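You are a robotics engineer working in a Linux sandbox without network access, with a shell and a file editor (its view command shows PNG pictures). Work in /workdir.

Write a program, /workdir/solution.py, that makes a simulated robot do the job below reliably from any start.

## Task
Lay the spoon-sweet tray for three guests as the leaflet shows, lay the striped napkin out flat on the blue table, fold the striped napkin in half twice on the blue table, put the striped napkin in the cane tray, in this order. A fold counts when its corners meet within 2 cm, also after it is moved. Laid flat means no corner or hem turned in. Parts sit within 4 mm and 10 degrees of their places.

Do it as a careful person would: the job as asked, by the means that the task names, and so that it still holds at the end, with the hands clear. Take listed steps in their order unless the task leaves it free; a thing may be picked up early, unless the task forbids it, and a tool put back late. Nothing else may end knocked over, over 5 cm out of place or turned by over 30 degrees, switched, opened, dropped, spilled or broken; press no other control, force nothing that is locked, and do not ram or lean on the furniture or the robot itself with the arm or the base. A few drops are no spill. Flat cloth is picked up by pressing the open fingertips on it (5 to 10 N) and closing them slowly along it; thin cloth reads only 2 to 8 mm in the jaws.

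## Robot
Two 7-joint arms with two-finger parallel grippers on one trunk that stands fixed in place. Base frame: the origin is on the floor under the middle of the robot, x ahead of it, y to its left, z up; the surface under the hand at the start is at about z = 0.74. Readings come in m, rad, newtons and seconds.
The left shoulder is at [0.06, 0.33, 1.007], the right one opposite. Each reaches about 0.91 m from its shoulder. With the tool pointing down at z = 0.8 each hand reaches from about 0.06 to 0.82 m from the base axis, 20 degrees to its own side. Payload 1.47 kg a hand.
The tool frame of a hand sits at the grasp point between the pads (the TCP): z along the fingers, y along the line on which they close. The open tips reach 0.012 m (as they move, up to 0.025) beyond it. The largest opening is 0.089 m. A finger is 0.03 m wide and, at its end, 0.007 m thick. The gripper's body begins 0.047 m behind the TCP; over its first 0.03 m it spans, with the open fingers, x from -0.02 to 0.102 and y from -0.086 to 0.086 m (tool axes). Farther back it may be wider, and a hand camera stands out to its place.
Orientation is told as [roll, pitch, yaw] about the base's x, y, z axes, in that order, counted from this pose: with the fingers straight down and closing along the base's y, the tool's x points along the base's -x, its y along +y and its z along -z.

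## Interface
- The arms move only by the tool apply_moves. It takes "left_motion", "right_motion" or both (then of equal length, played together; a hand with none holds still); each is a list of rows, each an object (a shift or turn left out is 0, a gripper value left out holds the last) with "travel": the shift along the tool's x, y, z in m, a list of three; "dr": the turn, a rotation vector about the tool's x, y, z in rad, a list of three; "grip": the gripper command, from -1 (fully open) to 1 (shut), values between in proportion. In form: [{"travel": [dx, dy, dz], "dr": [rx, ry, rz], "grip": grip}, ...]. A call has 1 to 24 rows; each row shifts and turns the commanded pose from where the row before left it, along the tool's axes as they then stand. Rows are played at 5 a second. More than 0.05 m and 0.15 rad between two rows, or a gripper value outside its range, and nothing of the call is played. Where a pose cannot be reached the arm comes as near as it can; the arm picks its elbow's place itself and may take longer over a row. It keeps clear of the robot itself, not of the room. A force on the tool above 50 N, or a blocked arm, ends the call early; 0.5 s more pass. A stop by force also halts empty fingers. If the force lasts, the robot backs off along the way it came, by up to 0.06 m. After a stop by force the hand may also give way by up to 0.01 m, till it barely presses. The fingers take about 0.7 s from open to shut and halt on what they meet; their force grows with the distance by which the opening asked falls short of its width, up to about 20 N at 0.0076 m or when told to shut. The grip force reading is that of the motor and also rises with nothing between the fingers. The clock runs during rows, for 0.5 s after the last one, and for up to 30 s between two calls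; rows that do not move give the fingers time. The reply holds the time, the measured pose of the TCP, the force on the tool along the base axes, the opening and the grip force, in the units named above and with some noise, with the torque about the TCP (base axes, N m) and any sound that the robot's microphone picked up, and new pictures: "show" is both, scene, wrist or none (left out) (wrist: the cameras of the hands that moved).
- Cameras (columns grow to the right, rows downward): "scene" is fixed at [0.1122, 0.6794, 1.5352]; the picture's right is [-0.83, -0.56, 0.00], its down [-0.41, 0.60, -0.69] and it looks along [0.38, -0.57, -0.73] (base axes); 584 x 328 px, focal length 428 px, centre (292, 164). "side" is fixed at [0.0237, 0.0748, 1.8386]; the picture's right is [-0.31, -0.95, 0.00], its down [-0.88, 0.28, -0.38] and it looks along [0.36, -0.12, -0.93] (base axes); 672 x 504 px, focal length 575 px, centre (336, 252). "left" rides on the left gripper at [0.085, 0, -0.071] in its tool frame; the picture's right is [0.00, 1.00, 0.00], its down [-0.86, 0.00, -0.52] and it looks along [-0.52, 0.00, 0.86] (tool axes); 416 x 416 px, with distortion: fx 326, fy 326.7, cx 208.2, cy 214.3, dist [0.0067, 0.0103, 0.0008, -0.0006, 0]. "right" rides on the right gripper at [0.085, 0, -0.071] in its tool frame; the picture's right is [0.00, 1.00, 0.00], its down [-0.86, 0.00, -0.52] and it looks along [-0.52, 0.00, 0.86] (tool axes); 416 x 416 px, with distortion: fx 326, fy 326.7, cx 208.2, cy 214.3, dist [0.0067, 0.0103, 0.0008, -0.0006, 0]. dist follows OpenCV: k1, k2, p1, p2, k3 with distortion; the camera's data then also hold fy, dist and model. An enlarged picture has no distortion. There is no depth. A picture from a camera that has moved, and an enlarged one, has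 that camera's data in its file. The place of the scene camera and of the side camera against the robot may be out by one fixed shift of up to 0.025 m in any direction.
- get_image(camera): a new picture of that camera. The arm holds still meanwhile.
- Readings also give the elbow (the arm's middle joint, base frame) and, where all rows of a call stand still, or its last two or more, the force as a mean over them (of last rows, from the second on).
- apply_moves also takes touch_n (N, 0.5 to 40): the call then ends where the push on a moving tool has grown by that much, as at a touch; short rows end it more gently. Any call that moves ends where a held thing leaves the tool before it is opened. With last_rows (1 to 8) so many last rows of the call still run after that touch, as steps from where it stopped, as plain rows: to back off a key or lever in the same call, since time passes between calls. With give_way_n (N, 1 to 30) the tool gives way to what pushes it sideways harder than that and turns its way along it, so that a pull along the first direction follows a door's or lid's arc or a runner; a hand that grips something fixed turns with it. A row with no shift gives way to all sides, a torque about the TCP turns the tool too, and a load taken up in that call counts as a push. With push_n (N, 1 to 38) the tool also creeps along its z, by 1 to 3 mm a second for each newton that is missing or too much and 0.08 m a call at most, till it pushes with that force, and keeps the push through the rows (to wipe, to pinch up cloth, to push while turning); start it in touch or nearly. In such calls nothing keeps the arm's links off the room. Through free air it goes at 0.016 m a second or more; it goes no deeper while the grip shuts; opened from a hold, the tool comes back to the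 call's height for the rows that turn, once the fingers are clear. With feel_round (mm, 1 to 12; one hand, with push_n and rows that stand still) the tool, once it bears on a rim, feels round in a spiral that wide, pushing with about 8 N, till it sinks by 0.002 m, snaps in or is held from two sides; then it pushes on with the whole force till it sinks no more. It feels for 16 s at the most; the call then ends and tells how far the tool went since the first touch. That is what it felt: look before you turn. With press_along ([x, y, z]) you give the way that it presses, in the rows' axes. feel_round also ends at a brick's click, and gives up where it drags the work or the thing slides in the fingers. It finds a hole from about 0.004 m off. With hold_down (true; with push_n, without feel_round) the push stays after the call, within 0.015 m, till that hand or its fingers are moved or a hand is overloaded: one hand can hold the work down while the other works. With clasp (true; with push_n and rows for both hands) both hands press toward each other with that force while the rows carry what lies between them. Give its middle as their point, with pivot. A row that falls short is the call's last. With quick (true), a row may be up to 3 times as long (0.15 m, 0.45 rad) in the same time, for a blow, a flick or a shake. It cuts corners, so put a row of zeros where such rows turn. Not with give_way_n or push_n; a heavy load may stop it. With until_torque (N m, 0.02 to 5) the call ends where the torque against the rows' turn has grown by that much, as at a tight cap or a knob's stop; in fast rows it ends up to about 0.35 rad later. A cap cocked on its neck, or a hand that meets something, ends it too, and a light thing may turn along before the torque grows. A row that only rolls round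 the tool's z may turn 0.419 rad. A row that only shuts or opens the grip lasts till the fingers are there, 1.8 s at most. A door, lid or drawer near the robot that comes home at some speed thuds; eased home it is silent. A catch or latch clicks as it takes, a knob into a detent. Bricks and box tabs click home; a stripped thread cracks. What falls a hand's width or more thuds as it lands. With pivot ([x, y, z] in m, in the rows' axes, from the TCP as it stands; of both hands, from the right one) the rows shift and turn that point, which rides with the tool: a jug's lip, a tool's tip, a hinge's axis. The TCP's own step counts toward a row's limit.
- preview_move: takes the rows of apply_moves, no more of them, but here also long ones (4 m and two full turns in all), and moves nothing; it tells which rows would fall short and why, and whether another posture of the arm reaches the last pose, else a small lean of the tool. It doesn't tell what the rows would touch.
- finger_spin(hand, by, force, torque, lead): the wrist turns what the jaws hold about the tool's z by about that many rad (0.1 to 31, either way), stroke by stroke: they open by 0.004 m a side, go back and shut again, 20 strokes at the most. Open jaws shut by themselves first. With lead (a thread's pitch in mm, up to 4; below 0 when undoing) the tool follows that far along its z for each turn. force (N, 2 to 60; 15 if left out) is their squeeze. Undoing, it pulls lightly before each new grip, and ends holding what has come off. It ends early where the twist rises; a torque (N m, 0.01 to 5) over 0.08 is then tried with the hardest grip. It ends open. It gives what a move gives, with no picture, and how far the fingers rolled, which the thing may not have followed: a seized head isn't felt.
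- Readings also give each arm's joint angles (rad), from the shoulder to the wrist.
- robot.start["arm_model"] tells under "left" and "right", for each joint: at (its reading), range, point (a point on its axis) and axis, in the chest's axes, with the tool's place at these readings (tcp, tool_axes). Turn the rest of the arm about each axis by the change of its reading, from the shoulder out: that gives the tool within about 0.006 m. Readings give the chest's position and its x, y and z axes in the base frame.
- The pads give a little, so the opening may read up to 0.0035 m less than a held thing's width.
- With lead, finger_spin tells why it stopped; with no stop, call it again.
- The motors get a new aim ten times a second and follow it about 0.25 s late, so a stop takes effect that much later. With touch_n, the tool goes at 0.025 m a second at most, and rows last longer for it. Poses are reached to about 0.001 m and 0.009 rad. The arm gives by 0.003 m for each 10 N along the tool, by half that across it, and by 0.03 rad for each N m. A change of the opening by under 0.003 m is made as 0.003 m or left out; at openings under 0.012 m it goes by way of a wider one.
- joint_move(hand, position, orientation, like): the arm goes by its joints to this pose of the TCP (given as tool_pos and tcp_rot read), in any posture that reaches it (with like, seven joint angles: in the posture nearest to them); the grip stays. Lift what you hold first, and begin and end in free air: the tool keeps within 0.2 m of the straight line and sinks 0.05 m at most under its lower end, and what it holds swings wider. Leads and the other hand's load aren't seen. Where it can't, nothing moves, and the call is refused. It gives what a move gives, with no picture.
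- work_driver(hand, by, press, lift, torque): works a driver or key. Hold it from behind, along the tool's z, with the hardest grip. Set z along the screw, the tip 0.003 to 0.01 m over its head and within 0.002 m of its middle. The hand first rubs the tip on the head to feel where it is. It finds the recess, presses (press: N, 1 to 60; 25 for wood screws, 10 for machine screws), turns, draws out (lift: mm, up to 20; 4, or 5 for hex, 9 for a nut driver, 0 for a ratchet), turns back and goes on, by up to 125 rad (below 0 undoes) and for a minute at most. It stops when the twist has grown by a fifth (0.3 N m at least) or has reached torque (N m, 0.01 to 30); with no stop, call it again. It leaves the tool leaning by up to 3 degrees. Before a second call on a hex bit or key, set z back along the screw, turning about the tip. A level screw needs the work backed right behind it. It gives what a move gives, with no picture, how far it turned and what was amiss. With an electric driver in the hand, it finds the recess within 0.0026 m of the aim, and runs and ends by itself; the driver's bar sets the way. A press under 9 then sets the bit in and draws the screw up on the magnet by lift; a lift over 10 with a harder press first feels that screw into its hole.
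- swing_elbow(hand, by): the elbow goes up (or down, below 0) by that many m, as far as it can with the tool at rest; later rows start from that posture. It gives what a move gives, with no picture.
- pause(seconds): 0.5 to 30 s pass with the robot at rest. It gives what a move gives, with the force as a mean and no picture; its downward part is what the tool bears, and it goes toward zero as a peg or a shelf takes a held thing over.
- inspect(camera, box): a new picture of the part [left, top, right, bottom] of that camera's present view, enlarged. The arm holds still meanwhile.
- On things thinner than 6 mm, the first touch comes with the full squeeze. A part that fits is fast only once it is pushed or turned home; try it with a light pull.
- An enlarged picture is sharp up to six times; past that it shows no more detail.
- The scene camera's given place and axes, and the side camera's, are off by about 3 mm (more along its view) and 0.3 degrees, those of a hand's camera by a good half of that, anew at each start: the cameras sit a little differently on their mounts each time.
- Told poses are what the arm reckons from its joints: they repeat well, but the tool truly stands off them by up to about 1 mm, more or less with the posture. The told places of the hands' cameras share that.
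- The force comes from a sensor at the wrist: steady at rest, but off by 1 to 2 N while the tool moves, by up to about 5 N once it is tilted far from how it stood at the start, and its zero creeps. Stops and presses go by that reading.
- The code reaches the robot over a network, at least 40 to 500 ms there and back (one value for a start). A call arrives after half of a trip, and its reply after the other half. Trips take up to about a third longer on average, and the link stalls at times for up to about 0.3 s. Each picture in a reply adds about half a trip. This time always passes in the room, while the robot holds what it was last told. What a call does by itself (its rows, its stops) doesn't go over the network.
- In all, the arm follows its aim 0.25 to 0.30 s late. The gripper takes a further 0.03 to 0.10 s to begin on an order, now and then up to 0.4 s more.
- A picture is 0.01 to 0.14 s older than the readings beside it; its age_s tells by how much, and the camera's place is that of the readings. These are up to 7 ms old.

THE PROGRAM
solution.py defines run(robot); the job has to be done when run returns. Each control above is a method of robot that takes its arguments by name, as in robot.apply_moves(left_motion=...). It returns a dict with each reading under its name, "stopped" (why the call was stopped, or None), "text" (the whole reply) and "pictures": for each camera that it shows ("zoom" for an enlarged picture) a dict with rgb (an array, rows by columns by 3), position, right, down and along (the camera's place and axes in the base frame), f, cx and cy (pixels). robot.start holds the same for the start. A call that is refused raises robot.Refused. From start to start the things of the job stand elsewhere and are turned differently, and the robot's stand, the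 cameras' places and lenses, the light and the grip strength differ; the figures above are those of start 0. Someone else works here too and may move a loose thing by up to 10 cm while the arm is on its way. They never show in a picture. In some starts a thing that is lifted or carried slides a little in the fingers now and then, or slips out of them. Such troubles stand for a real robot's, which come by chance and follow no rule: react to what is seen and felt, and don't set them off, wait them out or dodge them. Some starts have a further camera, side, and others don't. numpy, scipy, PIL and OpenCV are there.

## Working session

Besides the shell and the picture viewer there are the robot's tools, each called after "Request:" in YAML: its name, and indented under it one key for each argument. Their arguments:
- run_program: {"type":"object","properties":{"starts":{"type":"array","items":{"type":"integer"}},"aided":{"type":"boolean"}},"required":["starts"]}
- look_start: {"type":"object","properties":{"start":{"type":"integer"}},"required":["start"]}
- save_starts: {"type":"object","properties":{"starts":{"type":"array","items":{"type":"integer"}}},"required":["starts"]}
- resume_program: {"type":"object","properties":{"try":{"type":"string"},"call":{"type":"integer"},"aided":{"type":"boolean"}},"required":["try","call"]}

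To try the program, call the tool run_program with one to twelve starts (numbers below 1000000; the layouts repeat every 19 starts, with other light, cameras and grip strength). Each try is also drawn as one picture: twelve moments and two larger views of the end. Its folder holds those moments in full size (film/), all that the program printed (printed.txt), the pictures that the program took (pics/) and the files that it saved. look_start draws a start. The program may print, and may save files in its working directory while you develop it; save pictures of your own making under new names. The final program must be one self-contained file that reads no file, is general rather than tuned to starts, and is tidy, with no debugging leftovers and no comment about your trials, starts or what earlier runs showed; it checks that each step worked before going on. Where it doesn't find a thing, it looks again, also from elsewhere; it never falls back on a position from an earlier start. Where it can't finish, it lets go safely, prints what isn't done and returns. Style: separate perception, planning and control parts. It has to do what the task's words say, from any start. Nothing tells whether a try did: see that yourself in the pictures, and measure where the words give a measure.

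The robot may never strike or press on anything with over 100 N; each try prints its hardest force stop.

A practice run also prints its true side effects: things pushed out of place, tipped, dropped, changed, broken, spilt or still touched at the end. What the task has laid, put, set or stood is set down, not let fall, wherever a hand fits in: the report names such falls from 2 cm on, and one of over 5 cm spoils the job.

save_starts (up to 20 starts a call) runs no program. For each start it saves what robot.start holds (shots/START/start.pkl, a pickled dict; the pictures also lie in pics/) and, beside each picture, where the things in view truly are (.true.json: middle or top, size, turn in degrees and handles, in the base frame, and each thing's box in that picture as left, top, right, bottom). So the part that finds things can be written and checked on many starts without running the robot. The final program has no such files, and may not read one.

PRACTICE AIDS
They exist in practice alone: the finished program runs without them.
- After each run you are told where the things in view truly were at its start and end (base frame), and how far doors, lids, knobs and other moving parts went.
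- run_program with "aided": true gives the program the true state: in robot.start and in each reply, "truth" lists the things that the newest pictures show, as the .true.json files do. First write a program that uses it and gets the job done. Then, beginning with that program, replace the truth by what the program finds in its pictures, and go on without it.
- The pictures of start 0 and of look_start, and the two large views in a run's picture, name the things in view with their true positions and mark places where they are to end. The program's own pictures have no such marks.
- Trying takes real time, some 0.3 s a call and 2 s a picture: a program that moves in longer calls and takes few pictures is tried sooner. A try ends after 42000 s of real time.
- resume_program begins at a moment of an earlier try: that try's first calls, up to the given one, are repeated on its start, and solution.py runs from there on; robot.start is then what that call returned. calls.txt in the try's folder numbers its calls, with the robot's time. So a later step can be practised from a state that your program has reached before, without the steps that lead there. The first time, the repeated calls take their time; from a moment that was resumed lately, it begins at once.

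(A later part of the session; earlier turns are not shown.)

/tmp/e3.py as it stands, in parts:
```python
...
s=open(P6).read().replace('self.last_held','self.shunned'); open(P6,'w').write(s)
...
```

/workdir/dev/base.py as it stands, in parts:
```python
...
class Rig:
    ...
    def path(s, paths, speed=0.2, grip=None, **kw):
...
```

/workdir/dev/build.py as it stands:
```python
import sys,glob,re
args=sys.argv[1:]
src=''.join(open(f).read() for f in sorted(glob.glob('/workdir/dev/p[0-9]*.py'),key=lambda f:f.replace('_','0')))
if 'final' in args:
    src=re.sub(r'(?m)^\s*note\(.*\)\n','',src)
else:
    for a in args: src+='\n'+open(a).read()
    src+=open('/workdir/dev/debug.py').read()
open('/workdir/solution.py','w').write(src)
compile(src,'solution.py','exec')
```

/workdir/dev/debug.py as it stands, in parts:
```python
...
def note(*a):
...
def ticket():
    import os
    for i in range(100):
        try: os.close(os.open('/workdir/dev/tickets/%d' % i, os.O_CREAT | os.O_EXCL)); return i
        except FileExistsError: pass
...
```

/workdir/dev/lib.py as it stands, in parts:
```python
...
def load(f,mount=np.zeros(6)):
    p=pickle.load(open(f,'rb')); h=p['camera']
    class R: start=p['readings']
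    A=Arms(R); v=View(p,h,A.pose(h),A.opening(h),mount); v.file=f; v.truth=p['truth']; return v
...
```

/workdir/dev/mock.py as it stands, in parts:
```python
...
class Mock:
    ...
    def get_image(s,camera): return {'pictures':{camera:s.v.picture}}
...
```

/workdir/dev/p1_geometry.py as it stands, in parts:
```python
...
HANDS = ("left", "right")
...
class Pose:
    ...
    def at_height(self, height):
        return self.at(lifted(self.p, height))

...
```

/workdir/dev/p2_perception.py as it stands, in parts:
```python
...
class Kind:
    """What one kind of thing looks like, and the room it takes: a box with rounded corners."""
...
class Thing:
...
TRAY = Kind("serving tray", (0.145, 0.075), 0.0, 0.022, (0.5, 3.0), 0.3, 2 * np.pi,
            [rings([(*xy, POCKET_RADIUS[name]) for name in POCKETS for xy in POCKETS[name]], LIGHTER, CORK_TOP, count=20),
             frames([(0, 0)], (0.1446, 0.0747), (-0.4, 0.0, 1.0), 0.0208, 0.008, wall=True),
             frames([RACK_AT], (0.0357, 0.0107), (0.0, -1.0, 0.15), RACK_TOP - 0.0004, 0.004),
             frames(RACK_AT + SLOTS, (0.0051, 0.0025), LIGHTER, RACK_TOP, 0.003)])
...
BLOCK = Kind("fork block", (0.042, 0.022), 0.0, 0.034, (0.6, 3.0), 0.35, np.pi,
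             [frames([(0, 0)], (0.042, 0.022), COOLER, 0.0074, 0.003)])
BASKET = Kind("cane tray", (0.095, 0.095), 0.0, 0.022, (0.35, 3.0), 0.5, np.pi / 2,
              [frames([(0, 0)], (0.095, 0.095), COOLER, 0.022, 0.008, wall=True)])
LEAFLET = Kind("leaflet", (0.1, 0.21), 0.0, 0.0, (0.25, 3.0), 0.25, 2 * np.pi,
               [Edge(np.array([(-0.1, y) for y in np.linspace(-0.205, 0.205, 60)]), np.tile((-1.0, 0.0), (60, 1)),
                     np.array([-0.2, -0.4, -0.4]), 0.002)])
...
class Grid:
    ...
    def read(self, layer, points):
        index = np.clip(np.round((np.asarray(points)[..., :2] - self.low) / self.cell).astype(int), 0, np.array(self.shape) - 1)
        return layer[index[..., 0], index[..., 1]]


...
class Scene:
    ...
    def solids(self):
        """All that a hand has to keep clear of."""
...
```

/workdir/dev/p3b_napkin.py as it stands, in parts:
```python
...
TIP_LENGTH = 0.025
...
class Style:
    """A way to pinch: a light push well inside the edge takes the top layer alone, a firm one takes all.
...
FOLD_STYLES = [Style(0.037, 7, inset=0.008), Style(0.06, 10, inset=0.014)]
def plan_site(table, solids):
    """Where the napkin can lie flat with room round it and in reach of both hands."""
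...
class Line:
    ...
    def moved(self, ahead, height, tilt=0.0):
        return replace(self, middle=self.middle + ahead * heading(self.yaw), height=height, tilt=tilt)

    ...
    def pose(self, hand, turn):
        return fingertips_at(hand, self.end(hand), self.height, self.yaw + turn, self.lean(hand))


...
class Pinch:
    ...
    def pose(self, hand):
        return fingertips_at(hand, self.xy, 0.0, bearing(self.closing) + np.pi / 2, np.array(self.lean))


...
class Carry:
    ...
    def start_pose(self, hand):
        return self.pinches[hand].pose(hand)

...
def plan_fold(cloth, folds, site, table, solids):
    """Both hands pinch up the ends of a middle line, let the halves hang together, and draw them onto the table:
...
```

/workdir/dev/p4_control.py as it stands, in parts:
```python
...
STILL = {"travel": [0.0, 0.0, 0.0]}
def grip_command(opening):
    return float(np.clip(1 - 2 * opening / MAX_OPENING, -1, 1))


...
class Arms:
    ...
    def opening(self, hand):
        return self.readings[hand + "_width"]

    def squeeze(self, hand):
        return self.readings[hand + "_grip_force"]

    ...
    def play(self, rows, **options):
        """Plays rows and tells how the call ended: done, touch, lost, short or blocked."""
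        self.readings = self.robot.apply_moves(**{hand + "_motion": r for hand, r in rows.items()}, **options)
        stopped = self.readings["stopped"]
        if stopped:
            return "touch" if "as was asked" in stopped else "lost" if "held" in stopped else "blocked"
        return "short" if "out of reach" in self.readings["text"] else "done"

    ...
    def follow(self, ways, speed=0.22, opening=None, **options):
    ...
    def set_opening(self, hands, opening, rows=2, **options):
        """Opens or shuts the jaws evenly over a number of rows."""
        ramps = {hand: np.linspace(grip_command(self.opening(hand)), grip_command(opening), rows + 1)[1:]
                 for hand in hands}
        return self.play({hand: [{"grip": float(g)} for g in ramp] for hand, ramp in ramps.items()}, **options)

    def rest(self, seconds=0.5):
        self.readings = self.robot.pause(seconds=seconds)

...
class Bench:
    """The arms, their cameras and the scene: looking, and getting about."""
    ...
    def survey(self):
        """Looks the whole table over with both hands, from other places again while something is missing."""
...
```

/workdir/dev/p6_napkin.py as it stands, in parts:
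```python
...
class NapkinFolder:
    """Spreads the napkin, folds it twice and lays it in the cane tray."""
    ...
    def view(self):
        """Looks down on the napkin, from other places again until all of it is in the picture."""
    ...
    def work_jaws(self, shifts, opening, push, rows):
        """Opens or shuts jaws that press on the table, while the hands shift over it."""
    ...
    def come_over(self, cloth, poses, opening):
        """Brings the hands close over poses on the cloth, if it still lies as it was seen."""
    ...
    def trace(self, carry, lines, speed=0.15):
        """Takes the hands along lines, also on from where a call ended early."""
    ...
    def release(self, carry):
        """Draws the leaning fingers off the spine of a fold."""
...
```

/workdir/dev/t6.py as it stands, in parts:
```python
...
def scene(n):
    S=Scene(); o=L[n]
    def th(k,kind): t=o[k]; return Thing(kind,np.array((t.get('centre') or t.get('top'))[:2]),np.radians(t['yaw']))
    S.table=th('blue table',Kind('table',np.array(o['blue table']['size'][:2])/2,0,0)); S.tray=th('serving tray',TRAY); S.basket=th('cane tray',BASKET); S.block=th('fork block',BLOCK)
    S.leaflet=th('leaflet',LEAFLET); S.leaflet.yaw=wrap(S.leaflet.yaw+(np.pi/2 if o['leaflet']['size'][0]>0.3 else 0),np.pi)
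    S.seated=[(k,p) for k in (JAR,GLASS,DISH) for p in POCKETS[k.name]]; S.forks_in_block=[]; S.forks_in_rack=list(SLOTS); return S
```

```bash
cd /workdir; cat dev/t40.py; grep -E 'pic (right|left) look<come_over' runs/045_start247/log.txt | tail -22 | cut -c1-150
```

```text
# zoom on the worst corner: t40.py cols size run:k,k (index of views, negative from the end)
import sys; sys.path.insert(0,'/workdir/dev')
from t5 import *
S=Scene(); S.table=Thing(Kind('t',(3,3),0,0),np.zeros(2),0); S.solids=lambda:[]
cols,size=int(sys.argv[1]),int(sys.argv[2]); T=[]
for a in sys.argv[3:]:
    pat,ks=a.split(':'); d=glob.glob(f'/workdir/runs/{pat}')[0]; N=[int(l.split()[2]) for l in open(d+'/log.txt') if l.startswith('SNAP view')]
    for k in ks.split(','):
        n=N[int(k)]; v=load(f'{d}/c{n:03d}.pkl'); t=[t for t in v.truth if t['name']=='striped napkin'][0]; C=np.array(t['own_corners'])
        c=Cloth([v],Grid.around(t['centre'][:2],0.26,0.001),S); f=c.flaw(); W=0.05; g=Grid.around(f.xy-0.02*f.outward,W,2*W/size)
        o=cv2.remap(v.picture['rgb'],v.project(lifted(g.xy,0.001)).astype(np.float32),None,cv2.INTER_CUBIC)[size-1::-1,size-1::-1].copy()
        for i,p in enumerate(C):
            q=size-1-(p[:2]-g.low)/g.cell; q=(int(round(q[1])),int(round(q[0]))); cv2.circle(o,q,3,(0,255,0),1); cv2.putText(o,'%d:%d'%(i,round((p[2]-.74)*1000)),(q[0]+4,q[1]-3),0,0.4,(0,0,255),1)
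        cv2.putText(o,'%s#%s d%.0f'%(d[-3:],n,1000*f.depth),(3,13),0,0.4,(255,255,255),1); T.append(o)
montage(T,cols)
  #714 pic right look<come_over<pinch_up [[0.439,-0.056,0.741],[0.3,-0.28,0.741],[0.507,-0.396,0.744],[0.596,-0.251,0.741]] 0.77
  #731 pic right look<come_over<wipe [[0.264,-0.191,0.741],[0.394,-0.431,0.741],[0.636,-0.309,0.744],[0.506,-0.1,0.741]] 0.98
  #740 pic right look<come_over<turn [[0.265,-0.191,0.741],[0.394,-0.431,0.741],[0.636,-0.309,0.744],[0.504,-0.101,0.741]] 0.98
  #751 pic right look<come_over<pinch_up [[0.441,-0.057,0.741],[0.3,-0.281,0.741],[0.506,-0.397,0.744],[0.596,-0.253,0.741]] 0.77
  #772 pic right look<come_over<wipe [[0.261,-0.189,0.741],[0.397,-0.425,0.741],[0.635,-0.297,0.745],[0.5,-0.092,0.741]] 0.98
  #781 pic right look<come_over<turn [[0.262,-0.188,0.741],[0.398,-0.424,0.741],[0.635,-0.297,0.745],[0.498,-0.092,0.741]] 0.98
  #793 pic right look<come_over<pinch_up [[0.434,-0.058,0.741],[0.301,-0.288,0.741],[0.511,-0.395,0.743],[0.595,-0.249,0.741]] 0.78
  #810 pic right look<come_over<wipe [[0.265,-0.186,0.741],[0.394,-0.427,0.741],[0.636,-0.306,0.744],[0.506,-0.097,0.741]] 0.98
  #819 pic right look<come_over<turn [[0.265,-0.186,0.741],[0.394,-0.427,0.741],[0.636,-0.306,0.745],[0.505,-0.1,0.741]] 0.98
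  #830 pic right look<come_over<pinch_up [[0.439,-0.057,0.741],[0.301,-0.285,0.741],[0.51,-0.395,0.743],[0.596,-0.252,0.741]] 0.77
  #850 pic right look<come_over<turn [[0.272,-0.19,0.741],[0.393,-0.422,0.741],[0.63,-0.294,0.745],[0.49,-0.093,0.741]] 0.92
  #861 pic right look<come_over<pinch_up [[0.426,-0.062,0.741],[0.296,-0.282,0.741],[0.507,-0.39,0.744],[0.59,-0.243,0.741]] 0.76
  #877 pic right look<come_over<wipe [[0.496,-0.058,0.742],[0.264,-0.185,0.741],[0.39,-0.426,0.742],[0.597,-0.289,0.741]] 0.98
  #886 pic right look<come_over<pinch_up [[0.496,-0.058,0.742],[0.264,-0.185,0.741],[0.39,-0.426,0.742],[0.596,-0.289,0.741]] 0.97
  #905 pic right look<come_over<wipe [[0.501,-0.06,0.742],[0.267,-0.185,0.741],[0.391,-0.429,0.742],[0.599,-0.294,0.741]] 0.98
  #914 pic right look<come_over<pinch_up [[0.501,-0.06,0.743],[0.267,-0.185,0.741],[0.391,-0.428,0.743],[0.596,-0.292,0.741]] 0.98
  #933 pic right look<come_over<wipe [[0.498,-0.059,0.742],[0.266,-0.185,0.741],[0.391,-0.429,0.742],[0.598,-0.293,0.741]] 0.98
  #942 pic right look<come_over<pinch_up [[0.498,-0.059,0.742],[0.266,-0.185,0.741],[0.392,-0.428,0.742],[0.595,-0.291,0.741]] 0.98
  #961 pic right look<come_over<wipe [[0.498,-0.053,0.741],[0.265,-0.181,0.741],[0.394,-0.423,0.742],[0.601,-0.285,0.741]] 0.98
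  #970 pic right look<come_over<pinch_up [[0.498,-0.053,0.741],[0.265,-0.182,0.741],[0.395,-0.422,0.742],[0.598,-0.283,0.741]] 0.98
  #986 pic right look<come_over<wipe [[0.496,-0.057,0.741],[0.262,-0.188,0.741],[0.394,-0.427,0.743],[0.599,-0.289,0.741]] 0.98
  #995 pic right look<come_over<pinch_up [[0.496,-0.057,0.741],[0.263,-0.188,0.741],[0.394,-0.427,0.743],[0.595,-0.287,0.741]] 0.98
```

```bash
cd /workdir; export OMP_NUM_THREADS=1; python3 dev/t40.py 5 240 '045*247:16,18,20,22,-1' '045*248:4,7,10,20,-1' '045*239:20,22,26,30,-3' '045*250:3,5,8,-2,-1'
```

```text
(no output)
```

View /workdir/v/a.png

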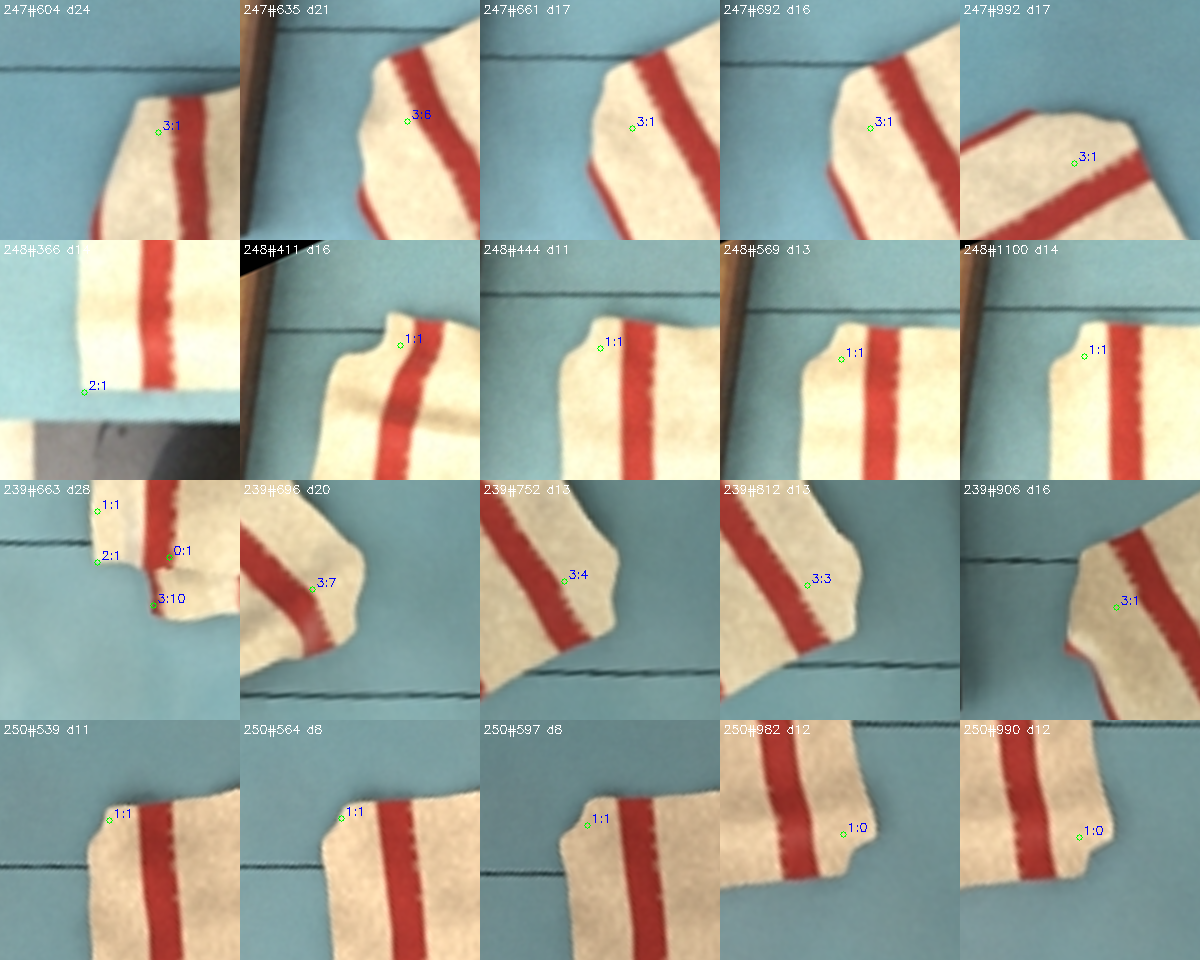

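```bash
cd /workdir
cat > dev/xr.py <<'EOF'
import os, pickle
NAME = '221'
VS = [(0.058, 10, 0.03, 0.004), (0.076, 10, 0.04, 0.004), (0.046, 10, 0.02, 0.004)]
def restore(robot, name):
    B = Bench(robot); B.arms.rest(); f = '/workdir/dev/state_%s.pk' % name
    if os.path.exists(f):
        st = pickle.load(open(f, 'rb')); B.scene.napkin = st.pop('napkin')
        for k, v in st.items():
            kind = {'table': None, 'tray': TRAY, 'block': BLOCK, 'basket': BASKET, 'leaflet': LEAFLET}[k]
            setattr(B.scene, k, Thing(kind or Kind('table', v[2], 0, 0), v[0], v[1]))
    else:
        B.survey(); pickle.dump(dict({k: (t.xy, t.yaw, t.kind.half) for k in ('table', 'tray', 'block', 'basket', 'leaflet') for t in [getattr(B.scene, k)]}, napkin=B.scene.napkin), open(f, 'wb'))
    return B
def _truth(self, tag):
    r = self.arms.robot; A = self.arms
    tips = np.array([A.pose(h).p + TIP_LENGTH * A.pose(h).R[:, 2] for h in HANDS])
    r.get_image(camera='right')
    t = [t for t in r.truth or [] if t['name'] == 'striped napkin']
    note('STAGE', tag, r.n, str(dict(tips=np.round(tips, 4).tolist(), C=t[0]['own_corners'] if t else None, w=[A.opening(h) for h in HANDS])))
def run(robot):
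    V = ticket(); robot.tag = 'cloth'
    B = restore(robot, NAME); F = NapkinFolder(B); S = B.scene; A = B.arms
    F.site = plan_site(S.table, [s for s in S.solids() if s is not S.basket]); note('TRAY DONE')
    cloth = F.view(); w, push, stop, high = VS[V]; note('VARIANT', VS[V])
    FOLD_STYLES[1] = style = Style(w, push, inset=0.014)
    carry = plan_fold(cloth, 1, F.site, S.table, S.solids())
    note('FOLD', carry.up[0], carry.down[-1], carry.margin)
    def snap(tag):
        for h in HANDS: robot.get_image(camera=h); note('SNAP', tag, robot.n)
    F.come_over(None, {hand: carry.start_pose(hand) for hand in HANDS}, w)
    F.work_jaws({h: np.zeros(2) for h in HANDS}, stop, push, round((w - stop) / 0.005))
    note('PINCH', *['%s%.1f' % (hand[0], 1000 * A.opening(hand)) for hand in HANDS], carry.margin, style)
    _truth(F, 'P'); snap('P')
    for _ in range(2): A.follow({h: [A.pose(h).at_height(TIP_LENGTH + high)] for h in HANDS}, speed=0.03)
    _truth(F, 'U')
    A.set_opening(HANDS, 0.012, rows=3); A.set_opening(HANDS, 0.0, rows=1)
    _truth(F, 'S'); snap('S'); note('CLAMP', [(A.opening(h), A.squeeze(h)) for h in HANDS])
    F.trace(carry, carry.up, 0.12); _truth(F, 'H')
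    F.trace(carry, carry.down, 0.12); _truth(F, 'std')
    F.release(carry); F.view()
EOF
rm -f dev/tickets/*; python3 dev/build.py dev/xr.py
```

```text
(no output)
```

Request:
resume_program:
  try: "036_start221"
  call: 163
  aided: true

```text
start 221: the program ran to its end; ended at 447 s after 30 calls; force stops 0; side effects: none; picture: runs/046_start221/film.png
truly, at the start (base frame, m): serving tray middle [0.576, 0.188, 0.761], turned -91.0 degrees; guest glass middle [0.485, 0.5, 0.778], turned 63.0 degrees; sweet dish middle [0.655, 0.618, 0.756], turned 164.0 degrees; sweet fork middle [0.331, 0.151, 0.8], turned -97.0 degrees; guest glass middle [0.347, 0.513, 0.778], turned -124.0 degrees; sweet dish middle [0.445, 0.378, 0.756], turned -93.0 degrees; sweet fork middle [0.328, 0.127, 0.8], turned -97.0 degrees; guest glass middle [0.449, 0.246, 0.778], turned 61.0 degrees; sweet dish middle [0.355, 0.366, 0.756], turned 163.0 degrees; sweet fork middle [0.33, 0.103, 0.8], turned -97.0 degrees; fig sweet jar middle [0.441, 0.144, 0.774], turned -108.0 degrees; striped napkin middle [0.508, -0.041, 0.756], its own corners [[0.399, 0.0, 0.741], [0.44, -0.036, 0.741], [0.592, -0.049, 0.741], [0.527, 0.047, 0.769]], 33% lying open; blue table top [0.655, 0.1, 0.74], turned 90.0 degrees; cane tray top [0.416, -0.315, 0.745], turned 100.0 degrees; fork block middle [0.331, 0.127, 0.757], turned -97.0 degrees; cane tray middle [0.416, -0.315, 0.751], turned -80.0 degrees
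truly, at the end (base frame, m): serving tray middle [0.576, 0.188, 0.761], turned -91.0 degrees; guest glass middle [0.485, 0.5, 0.778], turned 63.0 degrees; sweet dish middle [0.655, 0.618, 0.756], turned 164.0 degrees; sweet fork middle [0.331, 0.151, 0.8], turned -97.0 degrees; guest glass middle [0.347, 0.513, 0.778], turned -124.0 degrees; sweet dish middle [0.445, 0.378, 0.756], turned -93.0 degrees; sweet fork middle [0.328, 0.127, 0.8], turned -97.0 degrees; guest glass middle [0.449, 0.246, 0.778], turned 61.0 degrees; sweet dish middle [0.355, 0.366, 0.756], turned 163.0 degrees; sweet fork middle [0.33, 0.103, 0.8], turned -97.0 degrees; fig sweet jar middle [0.441, 0.144, 0.774], turned -108.0 degrees; striped napkin middle [0.457, -0.112, 0.745], its own corners [[0.405, -0.19, 0.746], [0.419, -0.185, 0.741], [0.388, -0.145, 0.741], [0.401, -0.183, 0.743]], 27% lying open; blue table top [0.655, 0.1, 0.74], turned 90.0 degrees; cane tray top [0.43, -0.493, 0.745], turned 100.0 degrees; fork block middle [0.331, 0.127, 0.757], turned -97.0 degrees
```

```bash
cd /workdir; python3 dev/t28.py '046*' 2; cut -c1-200 runs/046_start221/log.txt | grep -v STAGE | tail -38; cat dev/raw.py
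```

```text
221 ('0.058', '10') l30.4 r30.4
    0 s107  -71 -139    |  -65 -137    |  -66  132    |  -66  133    |
    P       -74 -122  -1|  -69 -119   1|  -67  122  -2|  -66  124  -0| 
    U       -76 -120  -2|  -71 -118   1|  -67  122  -2|  -66  124   0| E244
    S       -73 -111  -2|  -68 -110   1|  -65  107  -2|  -59  118  -0| E229
    H       -74   -5 107|  -65   -4 109|  -64   25 104|  -40   31 125| E53
  std       -73 -108   4|  -65 -109   7|  -69  -92   9|  -24 -117   9| E51
    R E51 #30
  #3 pic right look<view [[0.332,-0.2,0.744],[0.599,-0.157,0.744],[0.6,-0.157,0.742],[0.333,-0.194,0.741]] 0.51
SNAP view 3 share 0.53 box [142 278] d 5 T 0.51 [270, 2, 270, 7, 271, 269] z [4 4 2 1]
VARIANT (0.058, 10, 0.03, 0.004)
FOLD Line(0.457 -0.109 y0.13 s0.110 h0.134) Line(0.499 -0.103 y0.13 s0.107 h0.008) 0.0151
  #4 t396/594 travel<come_over R P(0.4637 -0.1661 h0.1297 y1.70 l-0.01,0.06) F[0.1,-0.5,0.2] w0.0582 g0
  #5 t401/597 travel<come_over L P(0.4509 -0.0521 h0.1283 y4.84 l0.01,-0.06) F[-0.4,0.5,0.5] w0.0579 g0
  #6 t402/598 come_over L P(0.4495 -0.0530 h0.0420 y4.84 l0.01,-0.06) F[-0.5,0.3,0.8] w0.0579 g0 R P(0.4637 -0.1656 h0.0422 y1.70 l-0.01,0.06) F[0.3,-0.5,0.6] w0.0582 g0
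  #7 t404/602 touch_down<work_jaws L P(0.4503 -0.0533 h0.0235 y4.84 l0.01,-0.06) F[-0.3,0.2,1.5] w0.0579 g0 touch
  #8 t406/607 touch_down<work_jaws R P(0.4636 -0.1660 h0.0242 y1.70 l-0.01,0.06) F[0.3,-0.4,1.1] w0.0582 g1 touch
  #9 t409/618 work_jaws L P(0.4511 -0.0559 h0.0265 y4.84 l0.01,-0.06) F[-0.7,-0.7,10.3] w0.0304 g2 R P(0.4667 -0.1646 h0.0272 y1.69 l-0.00,0.06) F[-0.2,-0.6,11.2] w0.0304 g2
PINCH l30.4 r30.4 0.0151 Style(opening=0.058, push=10, cover=1.0, inset=0.014, turn=0.0)
  #10 pic right _truth [[0.349,-0.201,0.743],[0.589,-0.159,0.744],[0.591,-0.158,0.742],[0.351,-0.196,0.741]] 0.46
  #11 pic left snap [[0.349,-0.201,0.743],[0.589,-0.159,0.744],[0.591,-0.158,0.742],[0.351,-0.196,0.741]] 0.46
SNAP P 11
  #12 pic right snap [[0.349,-0.201,0.743],[0.589,-0.159,0.744],[0.591,-0.158,0.742],[0.351,-0.196,0.741]] 0.46
SNAP P 12
  #13 t411/625  L P(0.4509 -0.0549 h0.0265 y4.84 l0.01,-0.06) F[0.0,-0.9,5.4] w0.0301 g0 R P(0.4661 -0.1651 h0.0275 y1.69 l-0.00,0.06) F[1.5,0.4,6.5] w0.0301 g1
  #14 t411/628  L P(0.4505 -0.0535 h0.0267 y4.84 l0.01,-0.06) F[-0.2,-0.2,3.3] w0.0301 g0 R P(0.4649 -0.1656 h0.0274 y1.69 l-0.01,0.06) F[0.9,-0.2,3.6] w0.0301 g0
  #15 pic right _truth [[0.348,-0.2,0.744],[0.587,-0.16,0.744],[0.589,-0.159,0.742],[0.35,-0.195,0.741]] 0.46
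  #16 t413/638 set_opening L P(0.4504 -0.0533 h0.0270 y4.84 l0.01,-0.06) F[-0.3,0.5,3.5] w0.0115 g1 R P(0.4640 -0.1653 h0.0276 y1.69 l-0.00,0.06) F[-0.5,-0.3,6.0] w0.0125 g2
  #17 t419/664 set_opening L P(0.4503 -0.0533 h0.0266 y4.84 l0.01,-0.06) F[-0.1,0.4,2.6] w0.0035 g6 R P(0.4637 -0.1653 h0.0272 y1.69 l-0.00,0.06) F[-0.9,-0.4,6.0] w0.0035 g3
  #18 pic right _truth [[0.356,-0.195,0.744],[0.571,-0.161,0.744],[0.581,-0.154,0.742],[0.356,-0.19,0.741]] 0.42
  #19 pic left snap [[0.356,-0.195,0.744],[0.571,-0.161,0.744],[0.581,-0.154,0.742],[0.356,-0.19,0.741]] 0.42
SNAP S 19
  #20 pic right snap [[0.356,-0.195,0.744],[0.571,-0.161,0.744],[0.581,-0.154,0.742],[0.356,-0.19,0.741]] 0.42
SNAP S 20
CLAMP [(0.0035, 6.0), (0.0035, 3.0)]
  #21 t423/686 trace L P(0.3288 -0.0672 h0.1577 y4.84 l0.00,-0.06) F[-0.2,0.2,0.8] w0.0035 g5 R P(0.3429 -0.1804 h0.1571 y1.70 l-0.01,0.06) F[0.3,-0.7,0.0] w0.0029 g28
  #22 pic right _truth [[0.34,-0.198,0.765],[0.369,-0.184,0.768],[0.372,-0.16,0.747],[0.34,-0.189,0.763]] 0.07
  #23 t426/704 trace L P(0.5040 -0.0472 h0.0305 y4.84 l-0.48,-0.13) F[-0.4,0.3,0.7] w0.0035 g6 R P(0.5199 -0.1553 h0.0331 y1.70 l-0.50,-0.00) F[0.9,-2.8,6.2] w0.0029 g28
  #24 pic right _truth [[0.404,-0.191,0.746],[0.419,-0.185,0.741],[0.388,-0.144,0.741],[0.402,-0.183,0.743]] 0.24
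  #25 t433/732 set_opening<release L P(0.5040 -0.0472 h0.0307 y4.84 l-0.48,-0.13) F[-0.3,0.3,0.6] w0.0160 g0 R P(0.5207 -0.1552 h0.0341 y1.70 l-0.50,-0.00) F[0.0,-2.1,-0.8] w0.0160 g0
  #26 t435/736 release L P(0.5281 -0.0412 h0.1341 y4.84 l-0.49,-0.13) F[0.1,0.7,0.7] w0.0160 g0 R P(0.5422 -0.1553 h0.1329 y1.70 l-0.50,-0.00) F[-0.1,-2.3,-1.0] w0.0160 g0
  #27 t436/737 set_opening<release L P(0.5280 -0.0412 h0.1343 y4.84 l-0.49,-0.13) F[-0.2,0.4,0.5] w0.0400 g0 R P(0.5427 -0.1551 h0.1327 y1.70 l-0.51,-0.00) F[0.2,-2.2,-1.2] w0.0400 g0
  #28 t441/740 travel<park<take_turn L P(0.2506 0.6204 h0.3612 y4.10 l-0.00,-0.00) F[-0.2,0.2,0.8] w0.0400 g0
  #29 t446/743 travel<view R P(0.4403 -0.1156 h0.3621 y3.66 l0.30,0.17) F[0.2,-0.1,1.4] w0.0890 g0
  #30 pic right look<view [[0.405,-0.19,0.746],[0.419,-0.185,0.741],[0.388,-0.145,0.741],[0.401,-0.183,0.743]] 0.27
SNAP view 30 share 0.28 box [146 154] d 9 T 0.27 [16, 51, 40, 9, 48, 18] z [6 1 1 3]
# raw.py cols size 'run*:nameregex' ... : raw SNAP pictures
import sys,re,glob,pickle,cv2,numpy as np
cols,size=int(sys.argv[1]),int(sys.argv[2]); T=[]
for a in sys.argv[3:]:
    pat,names=a.split(':')
    for d in sorted(glob.glob(f'/workdir/runs/{pat}')):
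        L=[('',n) for n in names.split(',')] if names[0].isdigit() else [l.split()[1:3] for l in open(d+'/log.txt') if l.startswith('SNAP') and re.fullmatch(names,l.split()[1])]
        for nm,n in L:
            o=cv2.resize(pickle.load(open(f'{d}/c{int(n):03d}.pkl','rb'))['rgb'],(size,size),interpolation=cv2.INTER_AREA); cv2.putText(o,d.split('/')[-1][:12]+' '+nm+' #'+n,(3,13),0,0.42,(255,255,0),1); T.append(o)
while len(T)%cols: T.append(T[0]*0)
cv2.imwrite('/workdir/v/a.png',np.vstack([np.hstack(T[i:i+cols]) for i in range(0,len(T),cols)])[...,::-1])
```

```bash
cd /workdir; python3 dev/raw.py 2 560 '046*:P|S'
```

```text
(no output)
```

View /workdir/v/a.png

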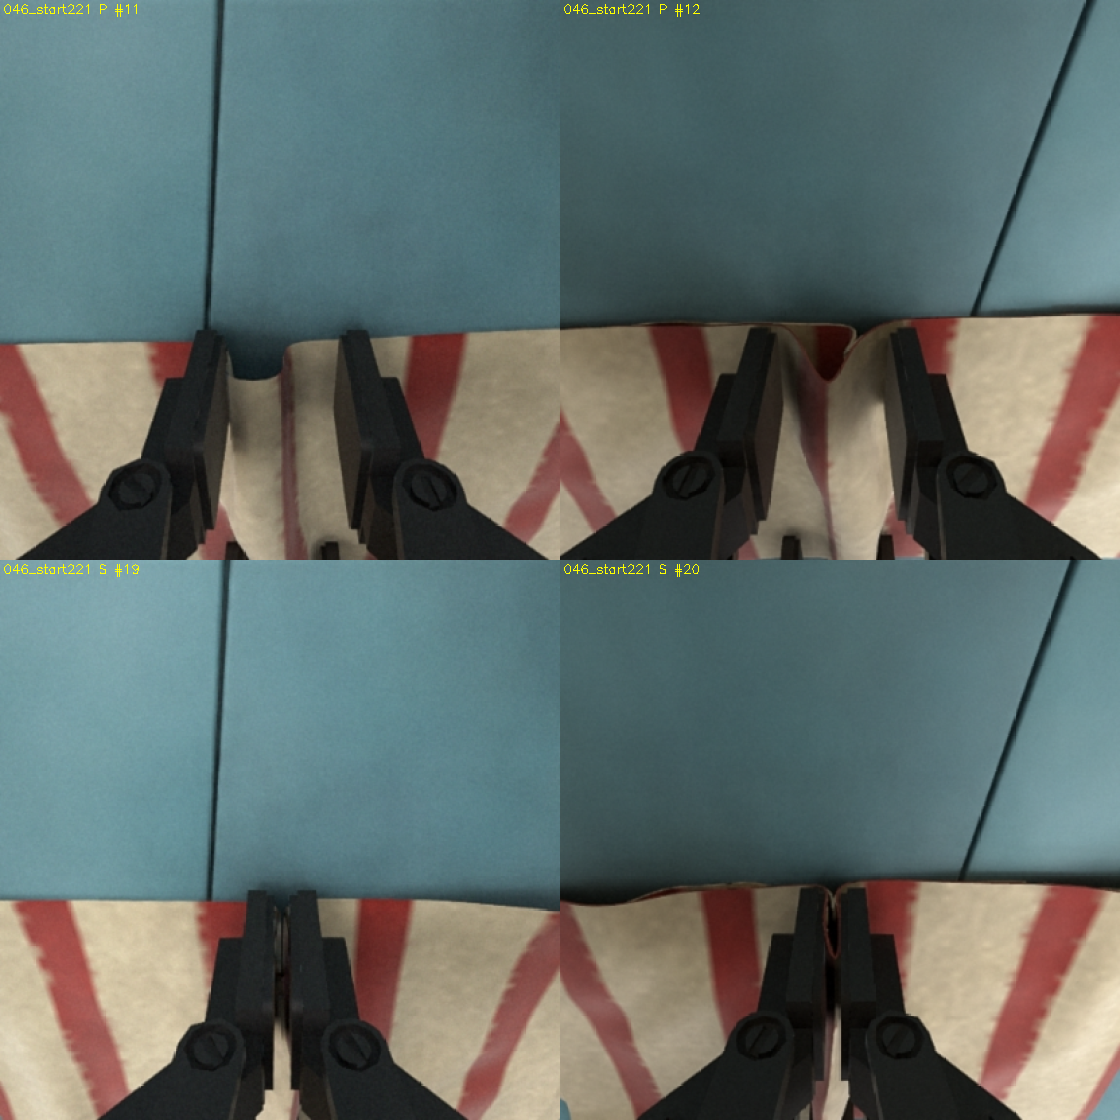

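```bash
cd /workdir; python3 - <<'EOF'
s=open('dev/xr.py').read()
s=s.replace("    for _ in range(2): A.follow({h: [A.pose(h).at_height(TIP_LENGTH + high)] for h in HANDS}, speed=0.03)\n","    A.follow({h: [A.pose(h).moved(up=0.0007 * push + 0.002)] for h in HANDS}, speed=0.03)\n    A.follow({h: [A.pose(h).at_height(TIP_LENGTH + high)] for h in HANDS}, speed=0.03)\n")
s=s.replace("_truth(F, 'U')","_truth(F, 'U'); snap('U')").replace("_truth(F, 'P'); snap('P')","_truth(F, 'P')").replace("A.set_opening(HANDS, 0.012, rows=3); A.set_opening(HANDS, 0.0, rows=1)","A.play({h: [dict(STILL, grip=grip_command(o)) for o in (*np.linspace(stop, 0.012, 4)[1:], 0.0, 0.0, 0.0)] for h in HANDS})")
s=s.replace("0.004), (0.076","0.005), (0.076")
open('dev/xr.py','w').write(s)
EOF
rm -f dev/tickets/*; python3 dev/build.py dev/xr.py
```

```text
(no output)
```

Request:
resume_program:
  try: "036_start221"
  call: 163
  aided: true

```text
start 221: the program ran to its end; ended at 456 s after 29 calls; force stops 0; side effects: none; picture: runs/047_start221/film.png
truly, at the start (base frame, m): serving tray middle [0.576, 0.188, 0.761], turned -91.0 degrees; guest glass middle [0.485, 0.5, 0.778], turned 63.0 degrees; sweet dish middle [0.655, 0.618, 0.756], turned 164.0 degrees; sweet fork middle [0.331, 0.151, 0.8], turned -97.0 degrees; guest glass middle [0.347, 0.513, 0.778], turned -124.0 degrees; sweet dish middle [0.445, 0.378, 0.756], turned -93.0 degrees; sweet fork middle [0.328, 0.127, 0.8], turned -97.0 degrees; guest glass middle [0.449, 0.246, 0.778], turned 61.0 degrees; sweet dish middle [0.355, 0.366, 0.756], turned 163.0 degrees; sweet fork middle [0.33, 0.103, 0.8], turned -97.0 degrees; fig sweet jar middle [0.441, 0.144, 0.774], turned -108.0 degrees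; striped napkin middle [0.508, -0.041, 0.756], its own corners [[0.399, 0.0, 0.741], [0.44, -0.036, 0.741], [0.592, -0.049, 0.741], [0.527, 0.047, 0.769]], 33% lying open; blue table top [0.655, 0.1, 0.74], turned 90.0 degrees; cane tray top [0.416, -0.315, 0.745], turned 100.0 degrees; fork block middle [0.331, 0.127, 0.757], turned -97.0 degrees; cane tray middle [0.416, -0.315, 0.751], turned -80.0 degrees
truly, at the end (base frame, m): serving tray middle [0.576, 0.188, 0.761], turned -91.0 degrees; guest glass middle [0.485, 0.5, 0.778], turned 63.0 degrees; sweet dish middle [0.655, 0.618, 0.756], turned 164.0 degrees; sweet fork middle [0.331, 0.151, 0.8], turned -97.0 degrees; guest glass middle [0.347, 0.513, 0.778], turned -124.0 degrees; sweet dish middle [0.445, 0.378, 0.756], turned -93.0 degrees; sweet fork middle [0.328, 0.127, 0.8], turned -97.0 degrees; guest glass middle [0.449, 0.246, 0.778], turned 61.0 degrees; sweet dish middle [0.355, 0.366, 0.756], turned 163.0 degrees; sweet fork middle [0.33, 0.103, 0.8], turned -97.0 degrees; fig sweet jar middle [0.441, 0.144, 0.774], turned -108.0 degrees; striped napkin middle [0.452, -0.11, 0.744], its own corners [[0.401, -0.186, 0.743], [0.404, -0.18, 0.741], [0.374, -0.16, 0.741], [0.398, -0.18, 0.741]], 28% lying open; blue table top [0.655, 0.1, 0.74], turned 90.0 degrees; cane tray top [0.43, -0.493, 0.745], turned 100.0 degrees; fork block middle [0.331, 0.127, 0.757], turned -97.0 degrees
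```

```bash
cd /workdir; python3 dev/t28.py '047*' 2; cut -c1-200 runs/047_start221/log.txt | grep -E '^  #[0-9]+ t|CLAMP' | sed -n 7,14p; python3 dev/raw.py 2 450 '047*:U|S'
```

```text
221 ('0.058', '10') l30.4 r29.4
    0 s107  -70 -138    |  -64 -136    |  -65  132    |  -65  133    |
    P       -73 -123  -1|  -69 -120   1|  -67  121  -2|  -66  123  -0| 
    U       -76 -119   1|  -71 -117   4|  -65  121   1|  -65  124   3| E243
    S       -72 -112  -0|  -67 -109   4|  -61  108  -1|  -52  124   2| E236
    H       -71  -11 108|  -64  -10 110|  -65   18 109|  -44   11 132| E43
  std       -71 -109   4|  -64 -110   7|  -64 -105   7|  -40 -131   7| E38
    R E38 #29
  #8 t406/22 touch_down<work_jaws R P(0.4647 -0.1662 h0.0240 y1.69 l-0.01,0.06) F[0.3,-0.3,1.5] w0.0582 g1 touch
  #9 t409/32 work_jaws L P(0.4511 -0.0564 h0.0266 y4.84 l0.01,-0.07) F[-1.1,-0.4,10.5] w0.0304 g2 R P(0.4665 -0.1657 h0.0272 y1.69 l0.00,0.06) F[0.9,-0.1,8.7] w0.0294 g1
  #11 t410/37  L P(0.4502 -0.0538 h0.0289 y4.84 l0.01,-0.06) F[-0.6,0.4,0.9] w0.0301 g0 R P(0.4638 -0.1667 h0.0306 y1.69 l-0.00,0.06) F[-0.1,-0.5,0.2] w0.0294 g0 stopped in row 2 (left hand): the held
  #12 t411/40  L P(0.4502 -0.0538 h0.0301 y4.84 l0.01,-0.06) F[-0.4,0.4,0.7] w0.0301 g0 R P(0.4639 -0.1667 h0.0305 y1.69 l-0.00,0.06) F[0.0,-0.5,0.0] w0.0294 g0
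  #16 t432/130  L P(0.4502 -0.0540 h0.0303 y4.84 l0.01,-0.06) F[-0.2,0.1,1.6] w0.0035 g7 R P(0.4638 -0.1665 h0.0296 y1.69 l-0.00,0.06) F[-0.1,-0.2,0.4] w0.0032 g6
CLAMP [(0.0035, 7.2), (0.0032, 5.8)]
  #20 t436/154 trace L P(0.3296 -0.0674 h0.1586 y4.84 l0.01,-0.06) F[-0.1,-0.2,0.4] w0.0035 g7 R P(0.3432 -0.1801 h0.1589 y1.70 l-0.01,0.06) F[0.1,-0.4,0.1] w0.0032 g6
  #22 t439/174 trace L P(0.5027 -0.0446 h0.0292 y4.85 l-0.49,-0.13) F[-0.1,0.0,0.2] w0.0035 g6 R P(0.5182 -0.1557 h0.0302 y1.69 l-0.50,-0.00) F[0.2,-2.1,-0.8] w0.0032 g6
```

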